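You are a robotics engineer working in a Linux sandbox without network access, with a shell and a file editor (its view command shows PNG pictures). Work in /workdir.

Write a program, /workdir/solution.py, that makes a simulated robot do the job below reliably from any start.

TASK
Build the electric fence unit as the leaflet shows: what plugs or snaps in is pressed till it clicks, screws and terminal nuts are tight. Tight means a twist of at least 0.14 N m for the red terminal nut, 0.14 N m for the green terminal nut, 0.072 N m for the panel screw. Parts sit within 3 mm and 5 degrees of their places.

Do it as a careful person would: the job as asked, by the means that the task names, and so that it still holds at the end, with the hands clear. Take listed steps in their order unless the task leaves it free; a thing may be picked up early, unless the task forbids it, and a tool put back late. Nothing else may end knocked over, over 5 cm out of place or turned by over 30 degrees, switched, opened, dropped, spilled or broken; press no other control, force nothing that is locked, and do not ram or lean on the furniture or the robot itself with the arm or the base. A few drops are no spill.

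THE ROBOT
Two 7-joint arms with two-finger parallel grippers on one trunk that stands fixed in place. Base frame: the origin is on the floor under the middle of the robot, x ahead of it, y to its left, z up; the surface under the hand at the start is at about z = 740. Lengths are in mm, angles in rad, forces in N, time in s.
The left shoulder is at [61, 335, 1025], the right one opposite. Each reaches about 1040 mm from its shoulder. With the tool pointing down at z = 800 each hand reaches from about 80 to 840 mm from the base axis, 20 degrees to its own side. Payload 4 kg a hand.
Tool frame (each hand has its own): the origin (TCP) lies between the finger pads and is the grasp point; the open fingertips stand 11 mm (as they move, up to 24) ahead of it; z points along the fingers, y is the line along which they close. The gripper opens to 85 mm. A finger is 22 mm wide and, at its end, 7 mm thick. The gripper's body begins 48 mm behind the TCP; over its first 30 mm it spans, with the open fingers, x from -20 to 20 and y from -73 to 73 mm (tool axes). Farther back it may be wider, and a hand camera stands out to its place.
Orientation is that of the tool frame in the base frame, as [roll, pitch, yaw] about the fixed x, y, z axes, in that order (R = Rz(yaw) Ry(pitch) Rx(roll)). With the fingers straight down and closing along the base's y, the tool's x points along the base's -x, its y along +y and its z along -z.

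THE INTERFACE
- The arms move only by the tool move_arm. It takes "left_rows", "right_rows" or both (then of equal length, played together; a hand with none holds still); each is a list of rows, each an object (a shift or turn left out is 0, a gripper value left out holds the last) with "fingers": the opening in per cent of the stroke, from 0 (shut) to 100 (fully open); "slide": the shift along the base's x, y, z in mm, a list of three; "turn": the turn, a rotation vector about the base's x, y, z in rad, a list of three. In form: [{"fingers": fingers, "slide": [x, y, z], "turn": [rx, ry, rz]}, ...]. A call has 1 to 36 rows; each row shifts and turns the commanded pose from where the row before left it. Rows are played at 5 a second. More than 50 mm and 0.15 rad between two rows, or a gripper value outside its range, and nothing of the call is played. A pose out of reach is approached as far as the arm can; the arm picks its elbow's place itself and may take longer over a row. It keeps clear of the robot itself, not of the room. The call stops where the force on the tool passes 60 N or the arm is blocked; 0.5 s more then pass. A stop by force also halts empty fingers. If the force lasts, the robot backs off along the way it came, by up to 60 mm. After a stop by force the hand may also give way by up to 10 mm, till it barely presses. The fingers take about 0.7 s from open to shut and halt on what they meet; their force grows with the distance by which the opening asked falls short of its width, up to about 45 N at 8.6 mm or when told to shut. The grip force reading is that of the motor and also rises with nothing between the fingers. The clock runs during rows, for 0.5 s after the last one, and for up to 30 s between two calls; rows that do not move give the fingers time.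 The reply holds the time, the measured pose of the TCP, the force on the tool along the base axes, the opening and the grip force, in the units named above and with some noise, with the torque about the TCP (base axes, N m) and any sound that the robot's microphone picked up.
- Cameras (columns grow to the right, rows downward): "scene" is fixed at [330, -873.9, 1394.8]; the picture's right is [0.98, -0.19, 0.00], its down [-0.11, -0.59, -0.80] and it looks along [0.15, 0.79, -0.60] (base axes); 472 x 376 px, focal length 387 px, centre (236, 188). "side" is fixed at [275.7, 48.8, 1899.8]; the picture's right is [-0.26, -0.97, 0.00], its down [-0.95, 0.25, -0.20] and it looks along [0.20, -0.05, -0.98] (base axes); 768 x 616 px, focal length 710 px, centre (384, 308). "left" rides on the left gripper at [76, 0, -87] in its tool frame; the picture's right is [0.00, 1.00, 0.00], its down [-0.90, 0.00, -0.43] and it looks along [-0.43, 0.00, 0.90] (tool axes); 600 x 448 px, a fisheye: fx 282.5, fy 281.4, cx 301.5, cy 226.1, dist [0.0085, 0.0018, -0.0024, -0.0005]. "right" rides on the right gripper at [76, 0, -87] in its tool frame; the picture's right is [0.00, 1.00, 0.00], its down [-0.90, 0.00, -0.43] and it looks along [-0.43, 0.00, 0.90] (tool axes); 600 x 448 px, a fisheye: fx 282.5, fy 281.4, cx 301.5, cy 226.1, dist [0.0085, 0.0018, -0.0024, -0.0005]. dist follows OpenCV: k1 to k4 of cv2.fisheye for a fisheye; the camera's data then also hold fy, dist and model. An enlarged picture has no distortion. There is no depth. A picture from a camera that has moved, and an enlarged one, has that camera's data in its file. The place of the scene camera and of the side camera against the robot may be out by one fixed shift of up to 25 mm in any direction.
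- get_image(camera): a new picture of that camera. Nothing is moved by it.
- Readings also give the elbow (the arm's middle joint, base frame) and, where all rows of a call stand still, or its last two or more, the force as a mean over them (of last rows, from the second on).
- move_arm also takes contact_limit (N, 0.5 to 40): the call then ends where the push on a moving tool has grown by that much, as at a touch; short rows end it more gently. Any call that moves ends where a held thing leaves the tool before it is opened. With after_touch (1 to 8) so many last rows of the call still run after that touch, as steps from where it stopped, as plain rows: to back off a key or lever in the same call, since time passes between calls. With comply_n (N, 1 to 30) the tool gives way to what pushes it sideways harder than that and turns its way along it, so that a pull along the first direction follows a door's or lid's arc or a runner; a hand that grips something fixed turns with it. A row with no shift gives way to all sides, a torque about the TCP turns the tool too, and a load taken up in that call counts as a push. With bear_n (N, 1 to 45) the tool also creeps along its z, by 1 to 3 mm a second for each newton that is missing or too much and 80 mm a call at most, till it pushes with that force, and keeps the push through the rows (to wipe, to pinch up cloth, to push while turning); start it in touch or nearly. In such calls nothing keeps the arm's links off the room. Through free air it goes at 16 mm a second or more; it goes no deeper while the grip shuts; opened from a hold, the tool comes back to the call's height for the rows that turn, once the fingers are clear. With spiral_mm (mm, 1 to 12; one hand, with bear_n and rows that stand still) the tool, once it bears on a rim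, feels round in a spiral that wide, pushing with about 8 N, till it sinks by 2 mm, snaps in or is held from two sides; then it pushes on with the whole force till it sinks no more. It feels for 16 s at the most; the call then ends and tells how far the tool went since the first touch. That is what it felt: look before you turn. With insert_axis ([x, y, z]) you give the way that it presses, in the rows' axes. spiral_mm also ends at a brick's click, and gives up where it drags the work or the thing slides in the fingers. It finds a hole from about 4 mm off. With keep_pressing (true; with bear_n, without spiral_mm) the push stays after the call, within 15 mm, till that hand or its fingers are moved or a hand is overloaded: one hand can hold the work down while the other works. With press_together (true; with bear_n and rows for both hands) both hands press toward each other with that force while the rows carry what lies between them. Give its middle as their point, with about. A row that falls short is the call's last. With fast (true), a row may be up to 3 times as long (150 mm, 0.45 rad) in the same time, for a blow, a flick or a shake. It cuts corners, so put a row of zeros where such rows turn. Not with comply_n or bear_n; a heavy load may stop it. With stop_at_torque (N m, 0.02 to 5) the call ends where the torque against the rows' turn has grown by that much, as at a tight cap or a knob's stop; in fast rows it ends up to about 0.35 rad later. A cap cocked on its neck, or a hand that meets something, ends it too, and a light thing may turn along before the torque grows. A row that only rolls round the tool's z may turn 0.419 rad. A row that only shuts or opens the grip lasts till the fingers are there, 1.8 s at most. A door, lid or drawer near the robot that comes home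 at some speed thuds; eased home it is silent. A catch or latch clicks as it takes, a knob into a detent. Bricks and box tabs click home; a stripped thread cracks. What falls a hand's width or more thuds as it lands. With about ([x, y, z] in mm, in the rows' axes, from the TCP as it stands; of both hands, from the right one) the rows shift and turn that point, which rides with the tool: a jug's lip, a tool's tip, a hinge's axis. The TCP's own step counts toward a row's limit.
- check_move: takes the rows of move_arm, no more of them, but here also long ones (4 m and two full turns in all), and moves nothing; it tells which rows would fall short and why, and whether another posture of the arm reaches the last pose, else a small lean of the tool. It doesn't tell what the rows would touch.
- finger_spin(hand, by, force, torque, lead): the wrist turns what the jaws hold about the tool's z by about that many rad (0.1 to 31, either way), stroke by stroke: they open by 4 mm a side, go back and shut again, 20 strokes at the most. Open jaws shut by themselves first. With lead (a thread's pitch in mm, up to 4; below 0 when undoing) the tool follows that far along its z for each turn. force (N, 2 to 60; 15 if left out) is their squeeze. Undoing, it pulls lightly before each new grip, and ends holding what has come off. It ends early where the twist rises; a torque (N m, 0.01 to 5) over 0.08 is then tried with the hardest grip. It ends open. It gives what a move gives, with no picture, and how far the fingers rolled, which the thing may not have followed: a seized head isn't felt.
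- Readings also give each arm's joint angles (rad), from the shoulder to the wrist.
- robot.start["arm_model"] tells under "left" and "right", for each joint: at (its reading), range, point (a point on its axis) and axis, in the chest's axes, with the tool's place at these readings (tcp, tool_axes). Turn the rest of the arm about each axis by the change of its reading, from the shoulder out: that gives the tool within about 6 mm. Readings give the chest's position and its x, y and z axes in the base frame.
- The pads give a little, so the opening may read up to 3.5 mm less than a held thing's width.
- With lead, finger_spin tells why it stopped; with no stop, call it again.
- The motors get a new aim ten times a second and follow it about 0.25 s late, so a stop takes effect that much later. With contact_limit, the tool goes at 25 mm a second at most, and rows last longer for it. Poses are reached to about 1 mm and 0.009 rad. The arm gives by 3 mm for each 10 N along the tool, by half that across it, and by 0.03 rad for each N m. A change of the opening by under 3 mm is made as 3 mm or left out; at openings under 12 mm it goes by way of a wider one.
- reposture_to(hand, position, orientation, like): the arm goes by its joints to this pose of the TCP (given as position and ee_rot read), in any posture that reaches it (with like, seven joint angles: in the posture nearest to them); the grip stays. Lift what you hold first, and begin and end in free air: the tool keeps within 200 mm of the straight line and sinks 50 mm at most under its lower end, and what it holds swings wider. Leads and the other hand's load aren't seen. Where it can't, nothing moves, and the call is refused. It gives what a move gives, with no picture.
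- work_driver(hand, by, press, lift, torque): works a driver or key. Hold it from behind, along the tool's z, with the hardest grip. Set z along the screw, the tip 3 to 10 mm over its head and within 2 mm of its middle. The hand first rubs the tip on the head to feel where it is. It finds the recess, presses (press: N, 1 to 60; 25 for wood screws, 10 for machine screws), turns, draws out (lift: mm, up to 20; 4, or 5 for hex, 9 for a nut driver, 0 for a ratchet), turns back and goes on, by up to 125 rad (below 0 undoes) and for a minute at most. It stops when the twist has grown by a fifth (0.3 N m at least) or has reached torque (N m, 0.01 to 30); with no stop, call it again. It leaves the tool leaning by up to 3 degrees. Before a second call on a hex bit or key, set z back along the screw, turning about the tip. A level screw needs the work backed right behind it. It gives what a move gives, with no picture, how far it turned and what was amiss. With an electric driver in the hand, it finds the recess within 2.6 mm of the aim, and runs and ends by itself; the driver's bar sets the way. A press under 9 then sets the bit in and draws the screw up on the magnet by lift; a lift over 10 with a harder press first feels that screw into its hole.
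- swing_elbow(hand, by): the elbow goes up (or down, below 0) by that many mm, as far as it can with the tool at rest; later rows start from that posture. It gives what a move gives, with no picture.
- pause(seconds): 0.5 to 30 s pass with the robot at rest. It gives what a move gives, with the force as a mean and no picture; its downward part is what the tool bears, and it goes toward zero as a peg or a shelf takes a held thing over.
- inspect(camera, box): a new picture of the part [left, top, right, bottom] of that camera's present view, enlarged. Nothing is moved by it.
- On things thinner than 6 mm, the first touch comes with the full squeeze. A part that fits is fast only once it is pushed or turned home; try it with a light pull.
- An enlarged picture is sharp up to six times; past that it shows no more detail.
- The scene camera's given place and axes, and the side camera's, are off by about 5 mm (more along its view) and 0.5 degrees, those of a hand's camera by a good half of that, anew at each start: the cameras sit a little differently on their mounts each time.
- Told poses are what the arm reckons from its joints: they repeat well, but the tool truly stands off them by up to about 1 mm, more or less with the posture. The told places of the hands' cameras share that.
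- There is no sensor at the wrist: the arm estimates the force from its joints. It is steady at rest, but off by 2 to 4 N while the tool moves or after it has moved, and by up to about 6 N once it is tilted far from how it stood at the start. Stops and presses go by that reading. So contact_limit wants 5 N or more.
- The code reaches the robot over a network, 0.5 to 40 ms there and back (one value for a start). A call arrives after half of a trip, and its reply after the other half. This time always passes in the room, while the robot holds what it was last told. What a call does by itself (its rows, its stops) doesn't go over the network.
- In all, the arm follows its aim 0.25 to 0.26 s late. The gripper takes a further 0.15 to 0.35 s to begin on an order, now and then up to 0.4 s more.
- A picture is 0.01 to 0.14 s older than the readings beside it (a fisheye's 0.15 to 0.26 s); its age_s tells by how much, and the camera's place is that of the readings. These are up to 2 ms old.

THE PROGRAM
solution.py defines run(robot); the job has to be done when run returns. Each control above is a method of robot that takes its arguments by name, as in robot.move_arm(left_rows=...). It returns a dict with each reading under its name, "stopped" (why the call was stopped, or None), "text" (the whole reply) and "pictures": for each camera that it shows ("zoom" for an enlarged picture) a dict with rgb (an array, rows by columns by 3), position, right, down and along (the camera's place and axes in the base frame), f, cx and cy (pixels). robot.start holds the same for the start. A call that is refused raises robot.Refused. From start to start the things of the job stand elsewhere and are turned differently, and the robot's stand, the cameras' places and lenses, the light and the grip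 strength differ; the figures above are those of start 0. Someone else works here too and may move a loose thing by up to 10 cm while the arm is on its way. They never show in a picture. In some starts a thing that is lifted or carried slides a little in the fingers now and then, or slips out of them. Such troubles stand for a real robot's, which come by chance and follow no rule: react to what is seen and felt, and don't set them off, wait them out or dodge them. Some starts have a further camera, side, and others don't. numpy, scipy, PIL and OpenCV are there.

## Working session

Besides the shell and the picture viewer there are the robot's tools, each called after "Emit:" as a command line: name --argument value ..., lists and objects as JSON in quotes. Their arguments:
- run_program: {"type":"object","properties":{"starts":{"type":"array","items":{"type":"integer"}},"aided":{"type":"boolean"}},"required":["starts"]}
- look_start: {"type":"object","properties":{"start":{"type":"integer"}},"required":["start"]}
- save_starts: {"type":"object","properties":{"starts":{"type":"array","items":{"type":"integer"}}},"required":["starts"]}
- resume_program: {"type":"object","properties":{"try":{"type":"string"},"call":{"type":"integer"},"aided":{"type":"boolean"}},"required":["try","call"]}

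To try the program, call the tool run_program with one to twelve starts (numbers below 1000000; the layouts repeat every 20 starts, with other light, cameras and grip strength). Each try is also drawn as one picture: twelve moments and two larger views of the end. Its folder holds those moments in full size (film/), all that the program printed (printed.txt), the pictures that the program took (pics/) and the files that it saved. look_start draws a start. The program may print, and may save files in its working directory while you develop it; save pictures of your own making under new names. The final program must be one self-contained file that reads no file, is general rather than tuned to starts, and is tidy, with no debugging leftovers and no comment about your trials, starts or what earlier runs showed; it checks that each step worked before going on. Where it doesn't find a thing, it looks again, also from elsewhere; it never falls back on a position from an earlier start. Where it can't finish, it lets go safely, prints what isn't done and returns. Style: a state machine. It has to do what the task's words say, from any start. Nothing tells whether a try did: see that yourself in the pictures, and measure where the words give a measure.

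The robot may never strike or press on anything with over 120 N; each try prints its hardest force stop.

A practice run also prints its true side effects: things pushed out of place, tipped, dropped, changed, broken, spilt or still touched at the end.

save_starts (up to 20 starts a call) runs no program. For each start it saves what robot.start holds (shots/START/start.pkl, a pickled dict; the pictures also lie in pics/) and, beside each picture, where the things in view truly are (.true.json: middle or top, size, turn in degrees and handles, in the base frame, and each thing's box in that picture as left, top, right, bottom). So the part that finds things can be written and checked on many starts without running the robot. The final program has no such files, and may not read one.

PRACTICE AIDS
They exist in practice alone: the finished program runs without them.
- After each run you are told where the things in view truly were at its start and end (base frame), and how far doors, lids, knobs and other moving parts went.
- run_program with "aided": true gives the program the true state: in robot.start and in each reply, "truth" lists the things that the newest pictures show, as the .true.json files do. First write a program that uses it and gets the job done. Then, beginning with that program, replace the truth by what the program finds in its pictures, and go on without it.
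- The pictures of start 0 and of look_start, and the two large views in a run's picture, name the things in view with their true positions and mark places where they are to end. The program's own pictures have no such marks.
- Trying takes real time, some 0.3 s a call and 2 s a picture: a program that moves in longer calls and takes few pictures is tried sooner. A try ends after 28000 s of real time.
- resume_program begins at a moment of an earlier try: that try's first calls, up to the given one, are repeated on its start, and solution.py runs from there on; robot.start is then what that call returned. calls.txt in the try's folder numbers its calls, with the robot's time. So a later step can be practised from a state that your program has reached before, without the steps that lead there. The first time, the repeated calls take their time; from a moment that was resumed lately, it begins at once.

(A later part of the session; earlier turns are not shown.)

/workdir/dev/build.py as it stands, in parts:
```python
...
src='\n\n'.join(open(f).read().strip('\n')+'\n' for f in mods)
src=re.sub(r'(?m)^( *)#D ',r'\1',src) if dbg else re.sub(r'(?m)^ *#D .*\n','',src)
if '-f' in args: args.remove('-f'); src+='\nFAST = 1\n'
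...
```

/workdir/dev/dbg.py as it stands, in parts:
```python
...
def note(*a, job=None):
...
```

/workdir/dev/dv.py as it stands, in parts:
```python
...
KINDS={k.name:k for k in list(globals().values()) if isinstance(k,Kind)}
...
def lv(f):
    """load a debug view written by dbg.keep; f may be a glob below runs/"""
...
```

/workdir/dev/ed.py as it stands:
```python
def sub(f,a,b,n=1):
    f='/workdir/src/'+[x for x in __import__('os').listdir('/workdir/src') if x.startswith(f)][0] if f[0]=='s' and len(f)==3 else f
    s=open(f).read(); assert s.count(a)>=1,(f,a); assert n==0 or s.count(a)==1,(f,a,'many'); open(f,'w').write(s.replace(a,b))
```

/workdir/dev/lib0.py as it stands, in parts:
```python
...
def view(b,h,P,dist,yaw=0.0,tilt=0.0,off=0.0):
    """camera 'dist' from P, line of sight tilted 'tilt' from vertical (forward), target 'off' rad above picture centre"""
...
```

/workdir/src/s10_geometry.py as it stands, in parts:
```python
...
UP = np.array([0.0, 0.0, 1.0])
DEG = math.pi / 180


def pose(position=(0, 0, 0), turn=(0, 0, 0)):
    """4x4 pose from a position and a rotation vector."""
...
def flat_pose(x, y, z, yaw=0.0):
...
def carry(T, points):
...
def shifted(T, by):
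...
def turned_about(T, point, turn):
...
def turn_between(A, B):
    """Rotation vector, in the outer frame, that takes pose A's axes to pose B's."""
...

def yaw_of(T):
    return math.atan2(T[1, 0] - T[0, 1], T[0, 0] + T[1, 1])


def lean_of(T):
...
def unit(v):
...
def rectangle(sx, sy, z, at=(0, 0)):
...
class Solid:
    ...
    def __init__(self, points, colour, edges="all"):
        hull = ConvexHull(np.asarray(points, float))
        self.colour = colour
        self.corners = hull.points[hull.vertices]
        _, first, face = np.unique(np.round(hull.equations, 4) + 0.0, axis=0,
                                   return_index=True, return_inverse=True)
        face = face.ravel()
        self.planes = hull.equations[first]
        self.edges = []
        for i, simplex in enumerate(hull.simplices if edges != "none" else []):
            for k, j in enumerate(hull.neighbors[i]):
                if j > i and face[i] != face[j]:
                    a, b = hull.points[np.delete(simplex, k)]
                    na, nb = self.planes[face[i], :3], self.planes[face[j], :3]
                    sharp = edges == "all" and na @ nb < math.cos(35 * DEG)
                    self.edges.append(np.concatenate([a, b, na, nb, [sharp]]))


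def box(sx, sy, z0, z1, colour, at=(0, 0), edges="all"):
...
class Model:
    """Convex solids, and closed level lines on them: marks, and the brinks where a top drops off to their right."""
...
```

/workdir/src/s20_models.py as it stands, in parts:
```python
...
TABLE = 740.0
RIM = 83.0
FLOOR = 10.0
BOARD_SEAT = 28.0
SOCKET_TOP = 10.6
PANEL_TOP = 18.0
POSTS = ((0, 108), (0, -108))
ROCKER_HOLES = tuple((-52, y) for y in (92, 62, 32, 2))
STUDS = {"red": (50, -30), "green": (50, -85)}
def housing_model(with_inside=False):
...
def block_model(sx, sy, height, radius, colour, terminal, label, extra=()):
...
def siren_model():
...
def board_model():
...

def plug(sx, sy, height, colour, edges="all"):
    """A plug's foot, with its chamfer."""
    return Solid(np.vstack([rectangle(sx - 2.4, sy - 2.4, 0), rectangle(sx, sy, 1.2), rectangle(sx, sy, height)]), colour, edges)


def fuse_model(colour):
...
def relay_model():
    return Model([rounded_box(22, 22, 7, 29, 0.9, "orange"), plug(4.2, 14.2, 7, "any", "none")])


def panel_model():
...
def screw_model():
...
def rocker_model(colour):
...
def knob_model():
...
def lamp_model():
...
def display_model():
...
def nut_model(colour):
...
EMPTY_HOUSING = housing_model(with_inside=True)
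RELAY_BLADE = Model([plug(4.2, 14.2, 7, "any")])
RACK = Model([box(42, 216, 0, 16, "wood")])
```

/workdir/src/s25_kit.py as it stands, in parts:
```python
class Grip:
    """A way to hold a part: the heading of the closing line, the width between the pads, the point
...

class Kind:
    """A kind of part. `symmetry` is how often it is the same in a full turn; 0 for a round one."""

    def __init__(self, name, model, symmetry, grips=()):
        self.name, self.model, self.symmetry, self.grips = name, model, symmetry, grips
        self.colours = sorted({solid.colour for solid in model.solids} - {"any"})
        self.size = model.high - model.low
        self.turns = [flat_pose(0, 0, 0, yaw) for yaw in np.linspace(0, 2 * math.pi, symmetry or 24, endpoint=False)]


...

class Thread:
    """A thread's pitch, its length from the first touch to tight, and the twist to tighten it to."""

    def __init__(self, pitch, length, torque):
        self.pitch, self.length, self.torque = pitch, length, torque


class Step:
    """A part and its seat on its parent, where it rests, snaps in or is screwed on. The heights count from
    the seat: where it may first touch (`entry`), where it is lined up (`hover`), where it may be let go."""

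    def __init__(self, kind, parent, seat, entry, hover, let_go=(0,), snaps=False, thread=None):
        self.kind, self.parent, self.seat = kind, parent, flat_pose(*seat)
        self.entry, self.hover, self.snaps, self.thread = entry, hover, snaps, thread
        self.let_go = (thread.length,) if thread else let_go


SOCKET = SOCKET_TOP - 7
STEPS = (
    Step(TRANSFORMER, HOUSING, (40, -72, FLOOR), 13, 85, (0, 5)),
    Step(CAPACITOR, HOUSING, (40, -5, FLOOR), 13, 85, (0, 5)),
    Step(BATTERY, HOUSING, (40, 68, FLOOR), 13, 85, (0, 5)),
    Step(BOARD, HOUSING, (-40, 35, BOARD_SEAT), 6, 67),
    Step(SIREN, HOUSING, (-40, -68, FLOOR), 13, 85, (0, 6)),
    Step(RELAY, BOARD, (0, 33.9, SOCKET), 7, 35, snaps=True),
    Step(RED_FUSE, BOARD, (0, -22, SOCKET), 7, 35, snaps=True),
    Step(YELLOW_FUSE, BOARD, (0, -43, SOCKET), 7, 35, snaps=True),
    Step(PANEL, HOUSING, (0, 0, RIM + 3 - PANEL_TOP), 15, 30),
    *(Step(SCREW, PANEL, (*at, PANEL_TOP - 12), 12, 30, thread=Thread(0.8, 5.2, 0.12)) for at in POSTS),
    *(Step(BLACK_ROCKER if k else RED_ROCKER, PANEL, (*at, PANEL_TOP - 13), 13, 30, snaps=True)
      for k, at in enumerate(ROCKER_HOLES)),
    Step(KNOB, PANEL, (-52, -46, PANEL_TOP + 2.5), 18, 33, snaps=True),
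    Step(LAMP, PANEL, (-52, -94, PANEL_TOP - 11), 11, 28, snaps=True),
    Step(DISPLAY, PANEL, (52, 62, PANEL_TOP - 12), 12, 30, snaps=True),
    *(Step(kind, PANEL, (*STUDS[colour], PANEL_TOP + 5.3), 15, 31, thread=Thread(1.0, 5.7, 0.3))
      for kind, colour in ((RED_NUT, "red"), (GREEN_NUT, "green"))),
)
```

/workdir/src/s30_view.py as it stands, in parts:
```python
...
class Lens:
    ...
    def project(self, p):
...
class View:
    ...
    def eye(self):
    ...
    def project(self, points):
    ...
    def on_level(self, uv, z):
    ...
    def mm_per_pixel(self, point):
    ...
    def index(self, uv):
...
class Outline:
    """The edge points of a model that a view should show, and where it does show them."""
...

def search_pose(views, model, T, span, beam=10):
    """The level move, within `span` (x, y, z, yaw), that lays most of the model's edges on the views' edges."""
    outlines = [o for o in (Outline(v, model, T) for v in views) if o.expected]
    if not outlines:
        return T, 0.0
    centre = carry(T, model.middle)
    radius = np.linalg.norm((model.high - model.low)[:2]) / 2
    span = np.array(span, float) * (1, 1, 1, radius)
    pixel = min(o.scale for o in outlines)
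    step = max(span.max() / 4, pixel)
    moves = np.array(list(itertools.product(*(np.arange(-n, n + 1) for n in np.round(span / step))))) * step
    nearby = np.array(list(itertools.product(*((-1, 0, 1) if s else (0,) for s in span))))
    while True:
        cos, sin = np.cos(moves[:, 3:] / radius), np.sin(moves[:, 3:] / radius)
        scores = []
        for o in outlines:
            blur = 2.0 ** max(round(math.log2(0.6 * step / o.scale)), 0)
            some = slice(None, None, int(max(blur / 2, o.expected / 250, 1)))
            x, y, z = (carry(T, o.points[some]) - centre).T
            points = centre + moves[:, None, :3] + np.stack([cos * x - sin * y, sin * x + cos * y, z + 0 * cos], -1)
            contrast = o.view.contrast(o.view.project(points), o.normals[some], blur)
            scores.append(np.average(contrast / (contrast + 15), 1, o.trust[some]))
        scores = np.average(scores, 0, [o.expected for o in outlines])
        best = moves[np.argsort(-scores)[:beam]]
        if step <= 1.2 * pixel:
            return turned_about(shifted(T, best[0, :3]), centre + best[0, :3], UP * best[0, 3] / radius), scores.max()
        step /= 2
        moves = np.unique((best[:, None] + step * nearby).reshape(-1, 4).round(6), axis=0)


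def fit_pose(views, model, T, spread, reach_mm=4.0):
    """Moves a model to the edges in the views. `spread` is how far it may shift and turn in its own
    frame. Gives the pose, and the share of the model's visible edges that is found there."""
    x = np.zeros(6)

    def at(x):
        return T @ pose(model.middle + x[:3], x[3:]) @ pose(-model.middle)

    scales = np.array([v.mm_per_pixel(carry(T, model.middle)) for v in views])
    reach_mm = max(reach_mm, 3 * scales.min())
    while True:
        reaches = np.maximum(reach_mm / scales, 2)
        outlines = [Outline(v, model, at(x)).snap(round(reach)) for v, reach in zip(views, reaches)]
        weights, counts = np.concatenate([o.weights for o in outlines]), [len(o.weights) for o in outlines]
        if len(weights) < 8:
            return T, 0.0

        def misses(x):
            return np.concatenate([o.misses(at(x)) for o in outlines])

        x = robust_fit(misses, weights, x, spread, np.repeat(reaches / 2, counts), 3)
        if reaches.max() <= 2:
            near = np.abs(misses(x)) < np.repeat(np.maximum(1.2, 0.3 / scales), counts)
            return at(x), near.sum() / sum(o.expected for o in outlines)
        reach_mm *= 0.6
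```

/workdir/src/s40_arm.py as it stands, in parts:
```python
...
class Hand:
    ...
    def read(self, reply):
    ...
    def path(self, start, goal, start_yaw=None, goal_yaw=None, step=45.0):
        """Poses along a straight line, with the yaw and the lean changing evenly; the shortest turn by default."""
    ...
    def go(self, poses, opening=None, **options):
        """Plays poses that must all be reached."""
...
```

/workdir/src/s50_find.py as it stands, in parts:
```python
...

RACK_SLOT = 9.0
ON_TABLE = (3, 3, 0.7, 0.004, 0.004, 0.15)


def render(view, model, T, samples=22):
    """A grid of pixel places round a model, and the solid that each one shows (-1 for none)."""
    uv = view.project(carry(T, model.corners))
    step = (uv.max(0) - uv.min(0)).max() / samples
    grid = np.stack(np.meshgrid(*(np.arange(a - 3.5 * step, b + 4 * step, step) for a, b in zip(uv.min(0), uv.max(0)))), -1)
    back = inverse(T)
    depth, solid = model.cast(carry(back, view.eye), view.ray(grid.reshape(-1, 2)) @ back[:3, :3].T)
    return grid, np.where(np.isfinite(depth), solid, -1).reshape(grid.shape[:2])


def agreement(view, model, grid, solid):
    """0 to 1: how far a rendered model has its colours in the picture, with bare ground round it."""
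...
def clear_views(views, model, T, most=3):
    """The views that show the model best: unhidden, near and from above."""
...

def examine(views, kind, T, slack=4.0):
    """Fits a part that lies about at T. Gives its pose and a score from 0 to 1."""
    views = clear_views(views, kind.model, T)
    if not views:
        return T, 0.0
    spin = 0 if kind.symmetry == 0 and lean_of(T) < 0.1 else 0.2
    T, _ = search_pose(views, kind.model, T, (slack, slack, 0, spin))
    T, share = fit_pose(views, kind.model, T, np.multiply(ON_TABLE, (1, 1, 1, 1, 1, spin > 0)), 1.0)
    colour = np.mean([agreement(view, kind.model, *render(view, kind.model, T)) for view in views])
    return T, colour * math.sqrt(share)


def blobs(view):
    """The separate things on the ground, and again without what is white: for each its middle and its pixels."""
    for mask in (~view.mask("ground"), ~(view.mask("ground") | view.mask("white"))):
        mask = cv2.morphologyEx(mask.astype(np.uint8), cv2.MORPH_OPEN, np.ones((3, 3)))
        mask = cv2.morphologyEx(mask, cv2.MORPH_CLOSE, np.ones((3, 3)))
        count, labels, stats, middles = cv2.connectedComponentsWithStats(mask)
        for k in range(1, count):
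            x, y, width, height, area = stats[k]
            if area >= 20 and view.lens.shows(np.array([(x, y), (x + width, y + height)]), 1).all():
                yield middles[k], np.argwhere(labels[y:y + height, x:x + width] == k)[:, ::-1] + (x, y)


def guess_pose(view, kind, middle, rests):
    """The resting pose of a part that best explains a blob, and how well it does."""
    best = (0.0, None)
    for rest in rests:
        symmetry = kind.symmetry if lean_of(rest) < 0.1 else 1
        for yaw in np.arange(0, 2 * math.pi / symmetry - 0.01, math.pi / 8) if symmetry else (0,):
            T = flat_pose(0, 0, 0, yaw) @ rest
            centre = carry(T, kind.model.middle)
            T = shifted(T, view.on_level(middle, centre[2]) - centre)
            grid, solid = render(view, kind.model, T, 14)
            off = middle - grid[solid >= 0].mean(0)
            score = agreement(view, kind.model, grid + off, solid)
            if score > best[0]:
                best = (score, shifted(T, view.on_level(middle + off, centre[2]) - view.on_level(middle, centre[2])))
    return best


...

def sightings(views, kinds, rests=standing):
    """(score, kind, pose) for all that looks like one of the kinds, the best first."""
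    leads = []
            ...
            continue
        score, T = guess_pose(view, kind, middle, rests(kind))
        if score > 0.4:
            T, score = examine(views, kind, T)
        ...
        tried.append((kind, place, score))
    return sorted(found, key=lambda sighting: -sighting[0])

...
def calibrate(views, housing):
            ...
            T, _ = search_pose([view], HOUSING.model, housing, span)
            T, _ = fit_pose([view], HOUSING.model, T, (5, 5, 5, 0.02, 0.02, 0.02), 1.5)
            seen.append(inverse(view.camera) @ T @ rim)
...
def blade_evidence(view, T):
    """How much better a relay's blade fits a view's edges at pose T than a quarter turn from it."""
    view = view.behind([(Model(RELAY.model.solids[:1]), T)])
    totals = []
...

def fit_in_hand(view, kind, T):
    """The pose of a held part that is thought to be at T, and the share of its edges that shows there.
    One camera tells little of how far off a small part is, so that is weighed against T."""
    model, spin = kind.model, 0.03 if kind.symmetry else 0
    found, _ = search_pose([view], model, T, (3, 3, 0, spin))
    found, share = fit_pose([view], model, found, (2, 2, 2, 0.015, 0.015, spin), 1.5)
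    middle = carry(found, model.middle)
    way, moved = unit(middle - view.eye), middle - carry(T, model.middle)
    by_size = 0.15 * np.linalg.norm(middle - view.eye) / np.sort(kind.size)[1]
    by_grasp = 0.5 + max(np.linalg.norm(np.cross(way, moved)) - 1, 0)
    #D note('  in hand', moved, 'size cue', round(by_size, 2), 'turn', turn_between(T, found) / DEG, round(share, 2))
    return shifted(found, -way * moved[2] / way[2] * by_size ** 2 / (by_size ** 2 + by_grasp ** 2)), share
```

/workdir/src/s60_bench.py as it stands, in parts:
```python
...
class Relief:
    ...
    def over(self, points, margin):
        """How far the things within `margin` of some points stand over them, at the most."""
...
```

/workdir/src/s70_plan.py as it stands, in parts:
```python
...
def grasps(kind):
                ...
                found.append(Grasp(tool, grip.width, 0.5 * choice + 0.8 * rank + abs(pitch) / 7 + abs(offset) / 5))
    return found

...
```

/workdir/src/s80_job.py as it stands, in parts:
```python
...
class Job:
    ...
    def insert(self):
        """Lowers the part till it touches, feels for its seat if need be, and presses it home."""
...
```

View /workdir/pics/m.png

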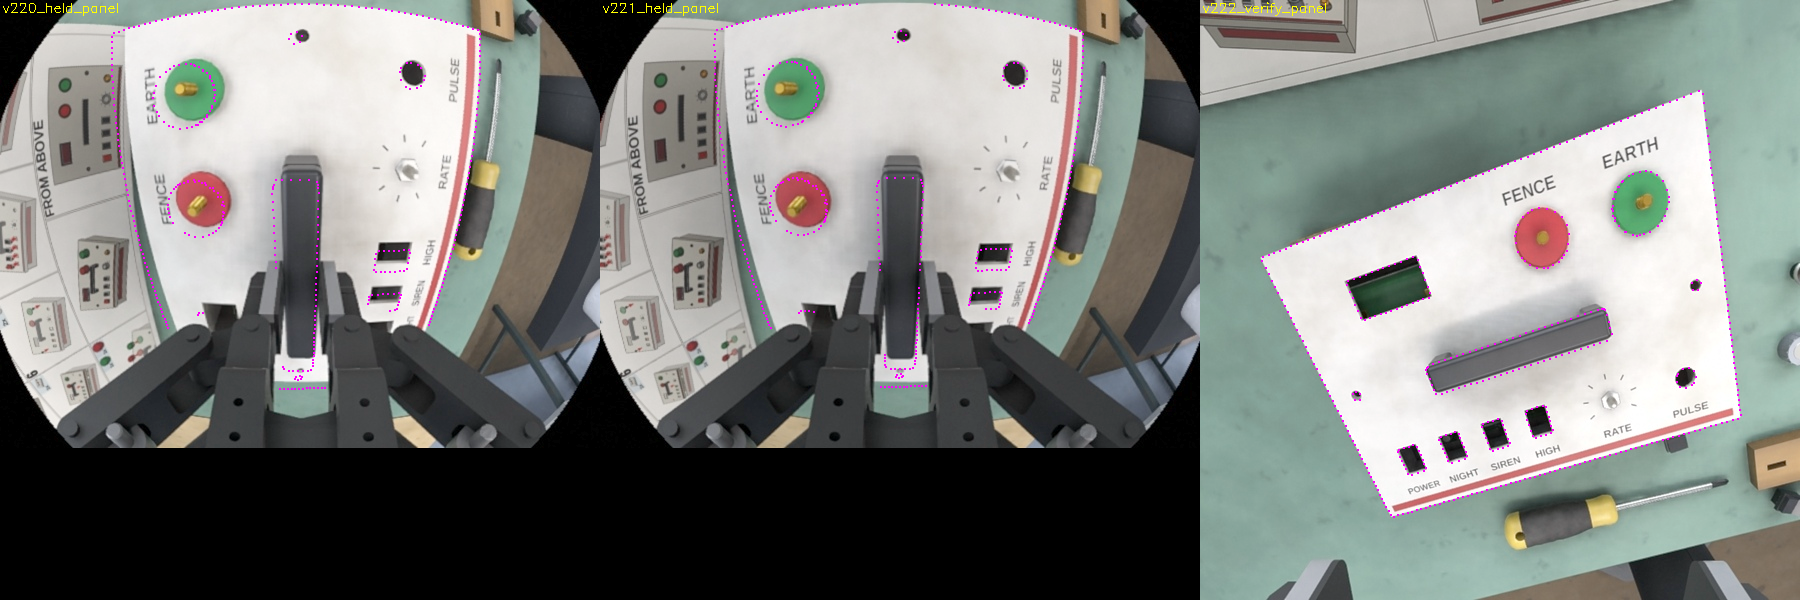

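```bash
cd /workdir
python3 - <<'EOF'
import sys; sys.path.insert(0,'dev')
from ed import sub
sub('s10','''DEG = math.pi / 180
''','''DEG = math.pi / 180
LEVEL = np.eye(3)
''')
sub('s10','''        self.colour = colour
        self.corners''','''        self.colour, self.volume = colour, hull.volume
        self.corners''')
sub('s10','''def yaw_of(T):''','''def slid_to(T, other, point):
    """T, slid over the level and turned about the upright till a point of its frame lies under that of another pose."""
    here, there = carry(T, point), carry(other, point)
    return shifted(turned_about(T, here, turn_between(T, other) * UP), (there - here) * (1, 1, 0))


def yaw_of(T):''')
# ---- fitting in any axes
s=open('src/s30_view.py').read()
a=s.index('def search_pose(')
s=s[:a]+'''def moved(T, centre, axes, shift, turn):
    """T, turned about a centre and shifted, both in the given axes (columns)."""
    return shifted(turned_about(T, centre, axes @ turn), axes @ shift)


def search_pose(views, model, T, span, axes=LEVEL, beam=10):
    """The pose that lays most of the model's edges on the views' edges. `span` is how far from T it
    may lie along the three axes, and how far it may be turned about the third."""
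    outlines = [o for o in (Outline(v, model, T) for v in views) if o.expected]
    if not outlines:
        return T
    centre = carry(T, model.middle)
    radius = np.linalg.norm(model.high - model.low) / 2
    span = np.array(span, float) * (1, 1, 1, radius)
    pixel = min(o.scale for o in outlines)
    step = max(span.max() / 4, pixel)
    moves = np.array(list(itertools.product(*(np.arange(-n, n + 1) for n in np.round(span / step))))) * step
    nearby = np.array(list(itertools.product(*((-1, 0, 1) if s else (0,) for s in span))))
    while True:
        cos, sin = np.cos(moves[:, 3:] / radius), np.sin(moves[:, 3:] / radius)
        scores = []
        for o in outlines:
            blur = 2.0 ** max(round(math.log2(0.6 * step / o.scale)), 0)
            some = slice(None, None, int(max(blur / 2, o.expected / 250, 1)))
            x, y, z = ((carry(T, o.points[some]) - centre) @ axes).T
            points = moves[:, None, :3] + np.stack([cos * x - sin * y, sin * x + cos * y, z + 0 * cos], -1)
            contrast = o.view.contrast(o.view.project(centre + points @ axes.T), o.normals[some], blur)
            scores.append(np.average(contrast / (contrast + 15), 1, o.trust[some]))
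        best = moves[np.argsort(-np.average(scores, 0, [o.expected for o in outlines]))[:beam]]
        if step <= 1.2 * pixel:
            return moved(T, centre, axes, best[0, :3], UP * best[0, 3] / radius)
        step /= 2
        moves = np.unique((best[:, None] + step * nearby).reshape(-1, 4).round(6), axis=0)


def fit_pose(views, model, T, spread, reach_mm=1.5, axes=LEVEL):
    """Moves a model to the edges in the views. `spread` is how far it may shift along the axes and turn
    about them. Gives the pose, and the share of the model's visible edges that is found there."""
    x, centre = np.zeros(6), carry(T, model.middle)

    def at(x):
        return moved(T, centre, axes, x[:3], x[3:])

    scales = np.array([v.mm_per_pixel(centre) for v in views])
'''+s[s.index('    reach_mm = max(reach_mm, 3 * scales.min())'):]
open('src/s30_view.py','w').write(s)
# ---- kit
s=open('src/s25_kit.py').read()
a=s.index('class Kind:'); b=s.index('class Thread:')
s=s[:a]+'''def fallen_poses(model, headings):
    """The poses in which a model may lie on the table, tipped over towards these headings; the most upright first."""
    centre = np.average([solid.corners.mean(0) for solid in model.solids], 0, [solid.volume for solid in model.solids])
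    poses = {}
    for heading in headings:
        plane = np.array([(math.cos(heading), math.sin(heading), 0), UP])
        hull = ConvexHull(model.corners @ plane.T)
        for (a, b), (outward, upward, _) in zip(hull.points[hull.simplices], hull.equations):
            tilt, length = abs(math.atan2(outward, -upward)), np.linalg.norm(b - a)
            if tilt > 0.9 and length > 3.5 and -1.5 < (plane @ centre - a) @ (b - a) / length < length + 1.5:
                T = pose(turn=tilt * np.cross(UP, plane[0]))
                poses[round(tilt / 0.26), heading * (tilt < 3)] = shifted(T, (TABLE - carry(T, model.corners)[:, 2].min()) * UP)
    return sorted(poses.values(), key=lean_of)


class Kind:
    """A kind of part. `symmetry` is how often it is the same in a full turn; 0 for a round one. `waist` is the
    height at which to hold it once it has fallen over, and `stand` how high over the table it stands before that."""

    def __init__(self, name, model, symmetry, grips=(), waist=None, stand=0.0):
        self.name, self.model, self.symmetry, self.grips, self.waist = name, model, symmetry, grips, waist
        self.colours = sorted({solid.colour for solid in model.solids} - {"any"})
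        self.size = model.high - model.low
        self.turns = [flat_pose(0, 0, 0, yaw) for yaw in np.linspace(0, 2 * math.pi, symmetry or 24, endpoint=False)]
        self.headings = () if waist is None else (X, Y) if symmetry else (X,)
        self.rests = [flat_pose(0, 0, TABLE + stand), *fallen_poses(model, self.headings)]

    def yaws(self, T, step):
        """The turns about the upright, `step` apart, that make a difference to a part that rests like T."""
        symmetry = self.symmetry if abs(T[2, 2]) > 0.99 else 1
        return np.arange(0, 2 * math.pi / symmetry - 0.01, step) if symmetry else (0.0,)


X, Y = 0.0, math.pi / 2
HOUSING = Kind("housing", housing_model(), 1)
TRANSFORMER = Kind("transformer", block_model(44, 50, 52.7, 3, "red", 16.5, 29.8, [box(44.1, 17.6, 0, 53.9, "black")]), 2,
                   [Grip(X, 44, 45, (8, 5, 2)), Grip(Y, 50, 45, (8, 5, 2))], 27)
CAPACITOR = Kind("capacitor", block_model(30, 54, 48, 3.6, "blue", 17.8, 27), 2,
                 [Grip(X, 30, 41, (7, 4, 1.5)), Grip(Y, 54, 41, (7, 4, 1.5))], 24)
BATTERY = Kind("battery", block_model(38, 70, 54, 6, "green", 23, 31.2), 2,
               [Grip(X, 38, 44, (7, 4, 1.5)), Grip(Y, 70, 44, (7, 4, 1.5))], 27)
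BOARD = Kind("board", board_model(), 1, [Grip(X, 28, 24, (7, 4), 2.9)])
SIREN = Kind("siren", siren_model(), 0, [Grip(X, 41.8, 30, (5, 3, 1.5))], 18)
RELAY = Kind("relay", relay_model(), 2, [Grip(X, 22, 22, (7, 3)), Grip(Y, 22, 22, (7, 3))], 18)
RED_FUSE = Kind("red fuse", fuse_model("red"), 2, [Grip(X, 19, 16, (5, 2.5))], 16, RACK_SLOT)
YELLOW_FUSE = Kind("yellow fuse", fuse_model("yellow"), 2, [Grip(X, 19, 16, (5, 2.5))], 16, RACK_SLOT)
PANEL = Kind("panel", panel_model(), 1, [Grip(X, 16, 47, (12,))])
SCREW = Kind("screw", screw_model(), 0, [Grip(X, 9, 13.2, (2.7,))], 13.2)
ROCKER_GRIPS = [Grip(X, 24, 16.5, (2.5, 1.5, 0.5)), Grip(Y, 18, 16.5, (2.5, 1.5, 0.5))]
RED_ROCKER = Kind("red rocker", rocker_model("red"), 2, ROCKER_GRIPS, 15.4)
BLACK_ROCKER = Kind("black rocker", rocker_model("black"), 2, ROCKER_GRIPS, 15.4)
KNOB = Kind("knob", knob_model(), 0, [Grip(X, 22.2, 11, (6, 3))], 9)
LAMP = Kind("lamp", lamp_model(), 0, [Grip(X, 15, 20, (4, 2))], 13)
DISPLAY = Kind("display", display_model(), 2, [Grip(X, 28, 17, (4, 2.5, 1)), Grip(Y, 50, 17, (4, 2.5, 1))], 15)
RED_NUT = Kind("red nut", nut_model("red"), 0, [Grip(X, 25.8, 14, (6, 3))], 12)
GREEN_NUT = Kind("green nut", nut_model("green"), 0, [Grip(X, 25.8, 14, (6, 3))], 12)


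'''+s[b:]
a=s.index('class Step:')
s=s[:a]+'''class Step:
    """A part and its seat on its parent, where it rests, snaps in or is screwed on. The heights count from the seat:
    where it may first touch (`entry`), where it is lined up (`hover`), where it may be let go. `steepest` is how
    many degrees the tool may lean there."""

    def __init__(self, kind, parent, seat, entry, hover, let_go=(0,), steepest=32, snaps=False, thread=None):
        self.kind, self.parent, self.seat = kind, parent, seat
        self.entry, self.hover, self.steepest, self.snaps, self.thread = entry, hover, steepest, snaps, thread
        self.let_go = (thread.length,) if thread else let_go


SOCKET = SOCKET_TOP - 7
STEPS = (
    Step(TRANSFORMER, HOUSING, flat_pose(40, -72, FLOOR), 13, 85, (0, 5)),
    Step(CAPACITOR, HOUSING, flat_pose(40, -5, FLOOR), 13, 85, (0, 5)),
    Step(BATTERY, HOUSING, flat_pose(40, 68, FLOOR), 13, 85, (0, 5)),
    Step(BOARD, HOUSING, flat_pose(-40, 35, BOARD_SEAT), 6, 67),
    Step(SIREN, HOUSING, flat_pose(-40, -68, FLOOR), 13, 85, (0, 6)),
    Step(RELAY, BOARD, flat_pose(0, 33.9, SOCKET), 7, 35, steepest=15, snaps=True),
    Step(RED_FUSE, BOARD, flat_pose(0, -22, SOCKET), 7, 35, steepest=48, snaps=True),
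    Step(YELLOW_FUSE, BOARD, flat_pose(0, -43, SOCKET), 7, 35, steepest=48, snaps=True),
    Step(PANEL, HOUSING, flat_pose(0, 0, RIM + 3 - PANEL_TOP), 15, 33),
    *(Step(SCREW, PANEL, flat_pose(*at, PANEL_TOP - 12), 12, 30, steepest=82, thread=Thread(0.8, 5.2, 0.105)) for at in POSTS),
    *(Step(BLACK_ROCKER if k else RED_ROCKER, PANEL, flat_pose(*at, PANEL_TOP - 13), 13, 30, steepest=15, snaps=True)
      for k, at in enumerate(ROCKER_HOLES)),
    Step(KNOB, PANEL, flat_pose(-52, -46, PANEL_TOP + 2.5), 18, 33, steepest=15, snaps=True),
    Step(LAMP, PANEL, flat_pose(-52, -94, PANEL_TOP - 11), 11, 28, steepest=15, snaps=True),
    Step(DISPLAY, PANEL, flat_pose(52, 62, PANEL_TOP - 12), 12, 30, steepest=15, snaps=True),
    *(Step(kind, PANEL, flat_pose(*STUDS[colour], PANEL_TOP + 5.3), 15, 31, thread=Thread(1.0, 5.7, 0.3))
      for kind, colour in ((RED_NUT, "red"), (GREEN_NUT, "green"))),
)
'''
open('src/s25_kit.py','w').write(s)
sub('s20','''PANEL_TOP = 18.0
''','''PANEL_TOP = 18.0
RACK_SLOT = 9.0
''')
sub('s20','plug(4.2, 14.2, 7, "any", "none")])','plug(4.2, 14.2, 7, "any")])')
sub('s20','''def plug(sx, sy, height, colour, edges="all"):''','''def plug(sx, sy, height, colour):''')
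sub('s20','''rectangle(sx, sy, height)]), colour, edges)''','''rectangle(sx, sy, height)]), colour)''')
sub('s20','''RELAY_BLADE = Model([plug(4.2, 14.2, 7, "any")])
''','''RELAY_BODY, RELAY_BLADE = (Model([solid]) for solid in relay_model().solids)
''')
# ---- finding
s=open('src/s50_find.py').read()
s=s.replace('''RACK_SLOT = 9.0
ON_TABLE = (3, 3, 0.7, 0.004, 0.004, 0.15)

''','').replace('-\n\n\ndef render','-\n\ndef render')
a=s.index('def examine('); b=s.index('def blobs(')
s=s[:a]+'''def examine(views, kind, T, slack=4.0):
    """Fits a part that lies about at T. Gives its pose and a score from 0 to 1."""
    views = clear_views(views, kind.model, T)
    if not views:
        return T, 0.0
    spin = 0.2 if len(kind.yaws(T, 1)) > 1 else 0
    tilt = 0.004 if lean_of(T) < 0.03 or len(views) < 2 else 0.02
    T = search_pose(views, kind.model, T, (slack, slack, 0, spin))
    T, share = fit_pose(views, kind.model, T, (3, 3, 0.7, tilt, tilt, spin), 1.0)
    colour = np.mean([agreement(view, kind.model, *render(view, kind.model, T)) for view in views])
    return T, colour * math.sqrt(share)


'''+s[b:]
a=s.index('def guess_pose('); b=s.index('def sightings(')
s=s[:a]+'''def guess_poses(view, kind, middle, rest):
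    """(score, pose) for each turn of a part that rests in a given way, as it would explain a blob; the best first."""
    guesses = []
    for yaw in kind.yaws(rest, math.pi / 8):
        T = flat_pose(0, 0, 0, yaw) @ rest
        centre = carry(T, kind.model.middle)
        T = shifted(T, view.on_level(middle, centre[2]) - centre)
        grid, solid = render(view, kind.model, T, 14)
        off = middle - grid[solid >= 0].mean(0)
        guesses.append((agreement(view, kind.model, grid + off, solid),
                        shifted(T, view.on_level(middle + off, centre[2]) - view.on_level(middle, centre[2]))))
    return sorted(guesses, key=lambda guess: -guess[0])


def settle(views, kind, T):
    """Tries all the ways in which a part that is about at T may rest. Gives the pose that accounts for
    the most edges, and its score."""
    grid, solid = render(views[0], kind.model, T)
    best = (0.0, T, 0.0)
    for rest in kind.rests:
        for _, guess in guess_poses(views[0], kind, grid[solid >= 0].mean(0), rest)[:4]:
            found, score = examine(views, kind, guess, 6.0)
            edges = sum(Outline(view, kind.model, found).expected for view in views)
            hovering = abs(carry(found, kind.model.corners)[:, 2].min() - carry(rest, kind.model.corners)[:, 2].min())
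            worth = score * edges ** 0.25 * math.exp(-max(hovering - 1.5, 0) / 5)
            #D note('    rest', round(lean_of(rest) / DEG), 'score', round(score, 2), 'edges', edges, 'z', round(hovering, 1), 'worth', round(worth, 2))
            best = max(best, (worth, found, score), key=lambda fit: fit[0])
    return best[1:]


'''+s[b:]
s=s.replace('''def sightings(views, kinds, rests=standing):
    """(score, kind, pose) for all that looks like one of the kinds, the best first."""''','''def sightings(views, kinds, fallen):
    """(score, kind, pose) for all that looks like one of the kinds, standing, or also fallen over."""''')
s=s.replace('''        score, T = guess_pose(view, kind, middle, rests(kind))
''','''        score, T = max((guess_poses(view, kind, middle, rest)[0] for rest in kind.rests[:None if fallen else 1]),
                       key=lambda guess: guess[0])
''').replace("    return sorted(found, key=lambda sighting: -sighting[0])","    return found")
s=s.replace("T, _ = search_pose(","T = search_pose(").replace("0.02, 0.02, 0.02), 1.5)","0.02, 0.02, 0.02))").replace("Model(RELAY.model.solids[:1])","RELAY_BODY")
a=s.index('def fit_in_hand(')
s=s[:a]+'''def fit_in_hand(view, kind, T):
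    """The pose of a held part that is thought to be at T, and the share of its edges that shows there. Between
    the pads it can slide and swivel. One camera tells little of how far off a small part is, so that is weighed
    against where it was gripped, and where its weight would have drawn it."""
    model, pads = kind.model, view.tool[:3, [2, 0, 1]]
    fits = [fit_pose([view], model, search_pose([view], model, T, span, pads), (2, 2, 1, 0.02, 0.015, swivel), axes=pads)
            for span, swivel in (((1.5, 3, 1.5, 0), 0.02), ((10, 7, 0, 0.2), 0.05))]
    found, share = fits[int(fits[1][1] > fits[0][1] + 0.07)]
    middle = carry(found, model.middle)
    blur = 0.2 * np.linalg.norm(middle - view.eye) / np.sort(kind.size)[1]
    farther = np.linspace(-8, 8, 161)[:, None] * unit(middle - view.eye)
    slide = middle + farther - carry(T, model.middle)
    aside, down = np.linalg.norm(slide[:, :2], axis=1), slide[:, 2]
    doubt = ((farther ** 2).sum(1) / blur ** 2 + np.minimum((aside / 0.9) ** 2, 7 + (aside / 4) ** 2)
             + np.minimum((down / 0.6) ** 2, 5 + (down / 5) ** 2))
    #D note('  in hand', slide[doubt.argmin()], 'raw', round(slide[80, 2], 1), turn_between(T, found) / DEG, round(fits[0][1], 2), round(fits[1][1], 2))
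    return shifted(found, farther[doubt.argmin()]), share
'''
open('src/s50_find.py','w').write(s)
EOF
cat > /tmp/a.py <<'EOF'
import sys; sys.path.insert(0,'/workdir/dev')
import dv
from dv import *
for k in KINDS.values(): print(k.name,[(round(lean_of(r)/DEG),'xy'[int(abs(r[2,1])>abs(r[2,0]))]) for r in k.rests])
dv.debug(lambda *a: print(*a[1:],end=' '))
for run in sys.argv[1:]:
    for f in sorted(glob.glob(f'/workdir/runs/{run}/v*_held_*')):
        v=lv(f); k=KINDS[v.names[0]]; print(run[-2:],v.file[:4],k.name,end=' '); T,s=dv.fit_in_hand(v,k,v.tool@v.held); print()
EOF
cat >> dev/dv.py <<'EOF'
def debug(fn=print):
    """enable the '#D note' lines of s50..s70 in this module"""
    import re
    globals()['note']=fn
    for f in ('s50_find','s60_bench','s70_plan'):
        exec(compile(re.sub(r'(?m)^( *)#D ',r'\1',open(f'/workdir/src/{f}.py').read()),f,'exec'),globals())
EOF
python3 /tmp/a.py 025_start39 025_start33 024_start20
```

```text
housing [(0, 'x')]
transformer [(0, 'x'), (90, 'x'), (90, 'y'), (180, 'y')]
capacitor [(0, 'x'), (90, 'x'), (90, 'y'), (168, 'x'), (180, 'y')]
battery [(0, 'x'), (90, 'x'), (90, 'y'), (170, 'x'), (180, 'y')]
board [(0, 'x')]
siren [(0, 'x'), (90, 'x'), (135, 'x'), (180, 'x')]
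relay [(0, 'x'), (90, 'x'), (90, 'y'), (180, 'y')]
red fuse [(0, 'x'), (70, 'x'), (90, 'x'), (90, 'y'), (180, 'x')]
yellow fuse [(0, 'x'), (70, 'x'), (90, 'x'), (90, 'y'), (180, 'x')]
panel [(0, 'x')]
screw [(0, 'x'), (79, 'x'), (180, 'x')]
red rocker [(0, 'x'), (79, 'x'), (79, 'y'), (180, 'y')]
black rocker [(0, 'x'), (79, 'x'), (79, 'y'), (180, 'y')]
knob [(0, 'x'), (91, 'x'), (180, 'x')]
lamp [(0, 'x'), (75, 'x'), (100, 'x'), (135, 'x'), (180, 'x')]
display [(0, 'x'), (75, 'y'), (75, 'x'), (180, 'y')]
red nut [(0, 'x'), (67, 'x'), (90, 'x'), (180, 'x')]
green nut [(0, 'x'), (67, 'x'), (90, 'x'), (180, 'x')]
39 v049 transformer [-0.14 -0.11 -0.06] raw -0.1 [-0.13  0.28  0.04] 0.97 0.97 
39 v057 capacitor [ 0.4   0.15 -0.54] raw -0.9 [-0.    0.01 -0.14] 0.95 0.95 
39 v065 battery [-0.43  0.09 -0.22] raw -0.4 [-0.17 -0.11  0.14] 0.88 0.89 
39 v181 board [ 0.1  -0.16 -0.16] raw -0.2 [0.14 0.1  0.08] 0.85 0.86 
39 v189 siren [-0.1   0.12 -0.49] raw -0.7 [ 0.07 -0.31 -0.24] 0.83 0.85 
39 v198 relay [ 0.18  0.04 -0.26] raw -1.0 [-0.56 -0.2   0.35] 1.0 1.0 
39 v205 red fuse [-0.53  1.85  0.07] raw -1.9 [-0.89 -0.16  0.06] 0.99 0.99 
39 v212 yellow fuse [0.37 0.82 0.19] raw -0.1 [-0.13  0.26  0.22] 0.99 0.99 
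39 v220 panel [-0.02  0.09 -6.36] raw -6.4 [ 0.12  0.39 -0.27] 0.51 0.89 
39 v221 panel [  0.12  -4.52 -10.88] raw -10.9 [ 0.17 -0.3  -0.43] 0.46 0.56 
39 v225 screw [0.   0.16 0.06] raw 1.3 [ 0.86  0.68 -0.02] 0.95 0.28 
39 v233 screw [ 0.1  -0.08  0.04] raw 0.6 [-0.52  0.66 -0.36] 0.96 0.73 
39 v241 red rocker [-0.31 -0.11 -0.36] raw -1.9 [-0.39  3.07  0.19] 0.7 0.72 
39 v244 red rocker [ 0.17 -0.04 -0.19] raw -0.6 [-0.04  0.06 -0.07] 0.72 0.72 
39 v251 black rocker [-0.09  0.44 -0.09] raw -0.2 [-0.16  0.1  -0.36] 0.85 0.86 
39 v254 black rocker [-0.1   0.09 -0.04] raw -0.0 [ 0.04  0.03 -0.07] 0.88 0.4 
39 v262 black rocker [ 0.08 -0.5  -0.34] raw -1.0 [ 1.    3.28 -1.23] 0.85 0.16 
39 v270 black rocker [ 0.08  0.92 -0.71] raw -2.4 [-1.75 -0.61 -0.61] 0.83 0.83 
39 v273 black rocker [ 0.09  1.43 -0.27] raw -0.2 [ 6.68  0.48 -0.22] 0.69 0.59 
39 v281 knob [ 0.01  0.07 -0.22] raw -0.6 [0.03 0.17 0.71] 0.9 0.9 
39 v289 lamp [ 0.94  0.37 -0.52] raw -1.3 [ 0.51 -0.32  1.73] 0.81 0.81 
39 v297 display [ 0.66 -0.23 -0.07] raw -0.2 [ 0.82 -0.01 -0.58] 0.99 0.69 
39 v305 red nut [-0.32 -0.38 -0.1 ] raw -0.4 [ 0.13 -0.04  0.54] 0.88 0.88 
39 v313 green nut [ 0.24 -0.28 -0.06] raw -0.2 [-0.08  0.01 -0.84] 0.8 0.81 
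33 v049 transformer [-0.24 -0.34  0.1 ] raw 0.1 [ 0.24 -0.07 -0.13] 0.99 0.99 
33 v057 capacitor [ 0.25 -0.51 -0.51] raw -0.9 [ 0.07 -0.17 -0.26] 0.99 0.99 
33 v065 battery [0.64 0.34 0.26] raw 0.3 [ 0.04 -0.08 -0.18] 0.91 0.93 
33 v073 board [-0.32  0.08 -0.28] raw -0.4 [-0.2   0.1  -0.03] 0.89 0.89 
33 v081 siren [-0.13 -0.1  -0.14] raw -0.3 [-0.64  0.89  0.14] 0.92 0.92 
33 v090 relay [-0.65  0.06  0.1 ] raw 0.4 [ 0.99 -0.27  0.01] 0.94 0.94 
33 v097 red fuse [-0.15 -0.25 -0.36] raw -2.4 [1.38 0.26 0.34] 0.89 0.88 
33 v104 yellow fuse [-0.34 -0.15 -0.44] raw -2.5 [ 1.19  0.   -0.25] 0.98 0.98 
33 v112 panel [-0.29  0.12  0.03] raw 0.0 [ 0.    0.28 -0.16] 0.85 0.85 
33 v116 screw [ 0.11 -0.06  0.04] raw 1.2 [-0.88  0.77 -0.14] 0.97 0.75 
33 v124 screw [-0.44  0.19 -0.34] raw -0.8 [ 0.61 -0.79 -0.27] 0.91 0.81 
33 v127 screw [-0.2  -0.21 -0.  ] raw 0.4 [ 0.55  0.67 -0.25] 0.95 0.18 
33 v135 red rocker [-0.13 -0.42  0.53] raw 1.6 [-0.47  0.06  0.04] 0.9 0.89 
33 v143 black rocker [-0.12  0.04  0.02] raw 0.0 [-0.07  0.05 -0.31] 0.93 0.93 
33 v151 black rocker [ 0.21 -0.5   0.1 ] raw -0.1 [-0.01 -0.55 -0.83] 0.91 0.91 
33 v159 black rocker [ 0.2  -0.61  0.54] raw 1.4 [-0.02 -0.21 -0.2 ] 0.9 0.9 
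33 v167 knob [-0.14  0.66 -0.6 ] raw -1.9 [ 0.11 -0.6   0.57] 0.83 0.85 
33 v175 lamp [ 0.16 -0.37  0.06] raw 0.4 [ 0.05 -0.38  0.8 ] 0.77 0.77 
33 v183 display [-0.62 -0.02 -0.07] raw -0.2 [-0.57  0.28 -0.18] 0.94 0.85 
33 v191 red nut [-0.29  0.38 -0.02] raw -0.1 [-0.05 -0.05  0.85] 0.86 0.86 
33 v199 green nut [-0.04  0.53 -0.23] raw -0.6 [0.11 0.09 0.79] 0.79 0.8 
20 v069 transformer [0.58 0.06 0.01] raw 0.1 [ 0.01 -0.04 -0.09] 0.94 0.94 
20 v077 capacitor [-0.08 -0.06 -0.24] raw -0.5 [ 0.14 -0.06 -0.22] 0.99 0.99 
20 v085 battery [0.25 0.38 0.17] raw 0.2 [ 0.07 -0.18 -0.28] 0.89 0.89 
20 v093 board [-0.24  0.2   0.13] raw 0.1 [-0.01 -0.01  0.05] 0.87 0.88 
20 v101 siren [-0.21  0.23 -0.26] raw -0.5 [-0.35  0.7   0.69] 0.93 0.93 
20 v110 relay [-0.2  -0.05 -0.14] raw -0.5 [0.16 0.28 0.27] 0.99 0.88 
20 v117 red fuse [ 0.29 -0.37 -0.29] raw -1.8 [ 0.35 -0.11 -0.48] 0.92 0.92 
20 v125 yellow fuse [-0.56 -0.29 -0.42] raw -2.6 [1.26 0.24 0.12] 0.97 0.98 
20 v133 panel [ 0.24  0.18 -0.35] raw -0.4 [ 0.01  0.1  -0.31] 0.88 0.88 
20 v136 screw [ 0.71  0.14 -0.12] raw 0.7 [ 0.11  1.11 -0.11] 0.97 0.15 
20 v146 screw [ 0.66 -0.06 -0.1 ] raw 0.9 [0.65 0.69 0.14] 0.97 0.18 
20 v156 red rocker [ 0.12  0.27 -0.05] raw 0.2 [-0.47 -0.01  0.01] 0.86 0.86 
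20 v164 black rocker [-0.65  0.08  0.38] raw 1.0 [ 0.16  0.45 -0.26] 0.84 0.84 
20 v167 black rocker [-0.2  -0.18  0.16] raw 0.5 [ 0.32  0.41 -0.15] 0.74 0.74 
20 v175 black rocker [ 0.01 -0.01  0.2 ] raw 0.5 [ 0.05  0.14 -0.13] 0.85 0.85 
20 v183 black rocker [-0.32  0.28  0.28] raw 0.7 [-0.05  0.   -0.06] 0.83 0.57 
20 v191 knob [ 0.14  0.05 -0.2 ] raw -0.4 [ 0.15  0.11 -0.61] 0.82 0.82 
20 v199 lamp [-0.55  0.06  0.25] raw 0.8 [-1.06 -0.54 -2.62] 0.81 0.8 
20 v207 display [-0.54 -0.42  0.29] raw 0.4 [ 0.23  0.29 -0.14] 0.99 0.9 
20 v215 red nut [ 0.03  0.46 -0.04] raw -0.0 [0.33 0.21 0.88] 0.93 0.94 
20 v225 green nut [-0.06  0.3  -0.11] raw -0.3 [ 0.13 -0.08 -0.44] 0.9 0.9 
```

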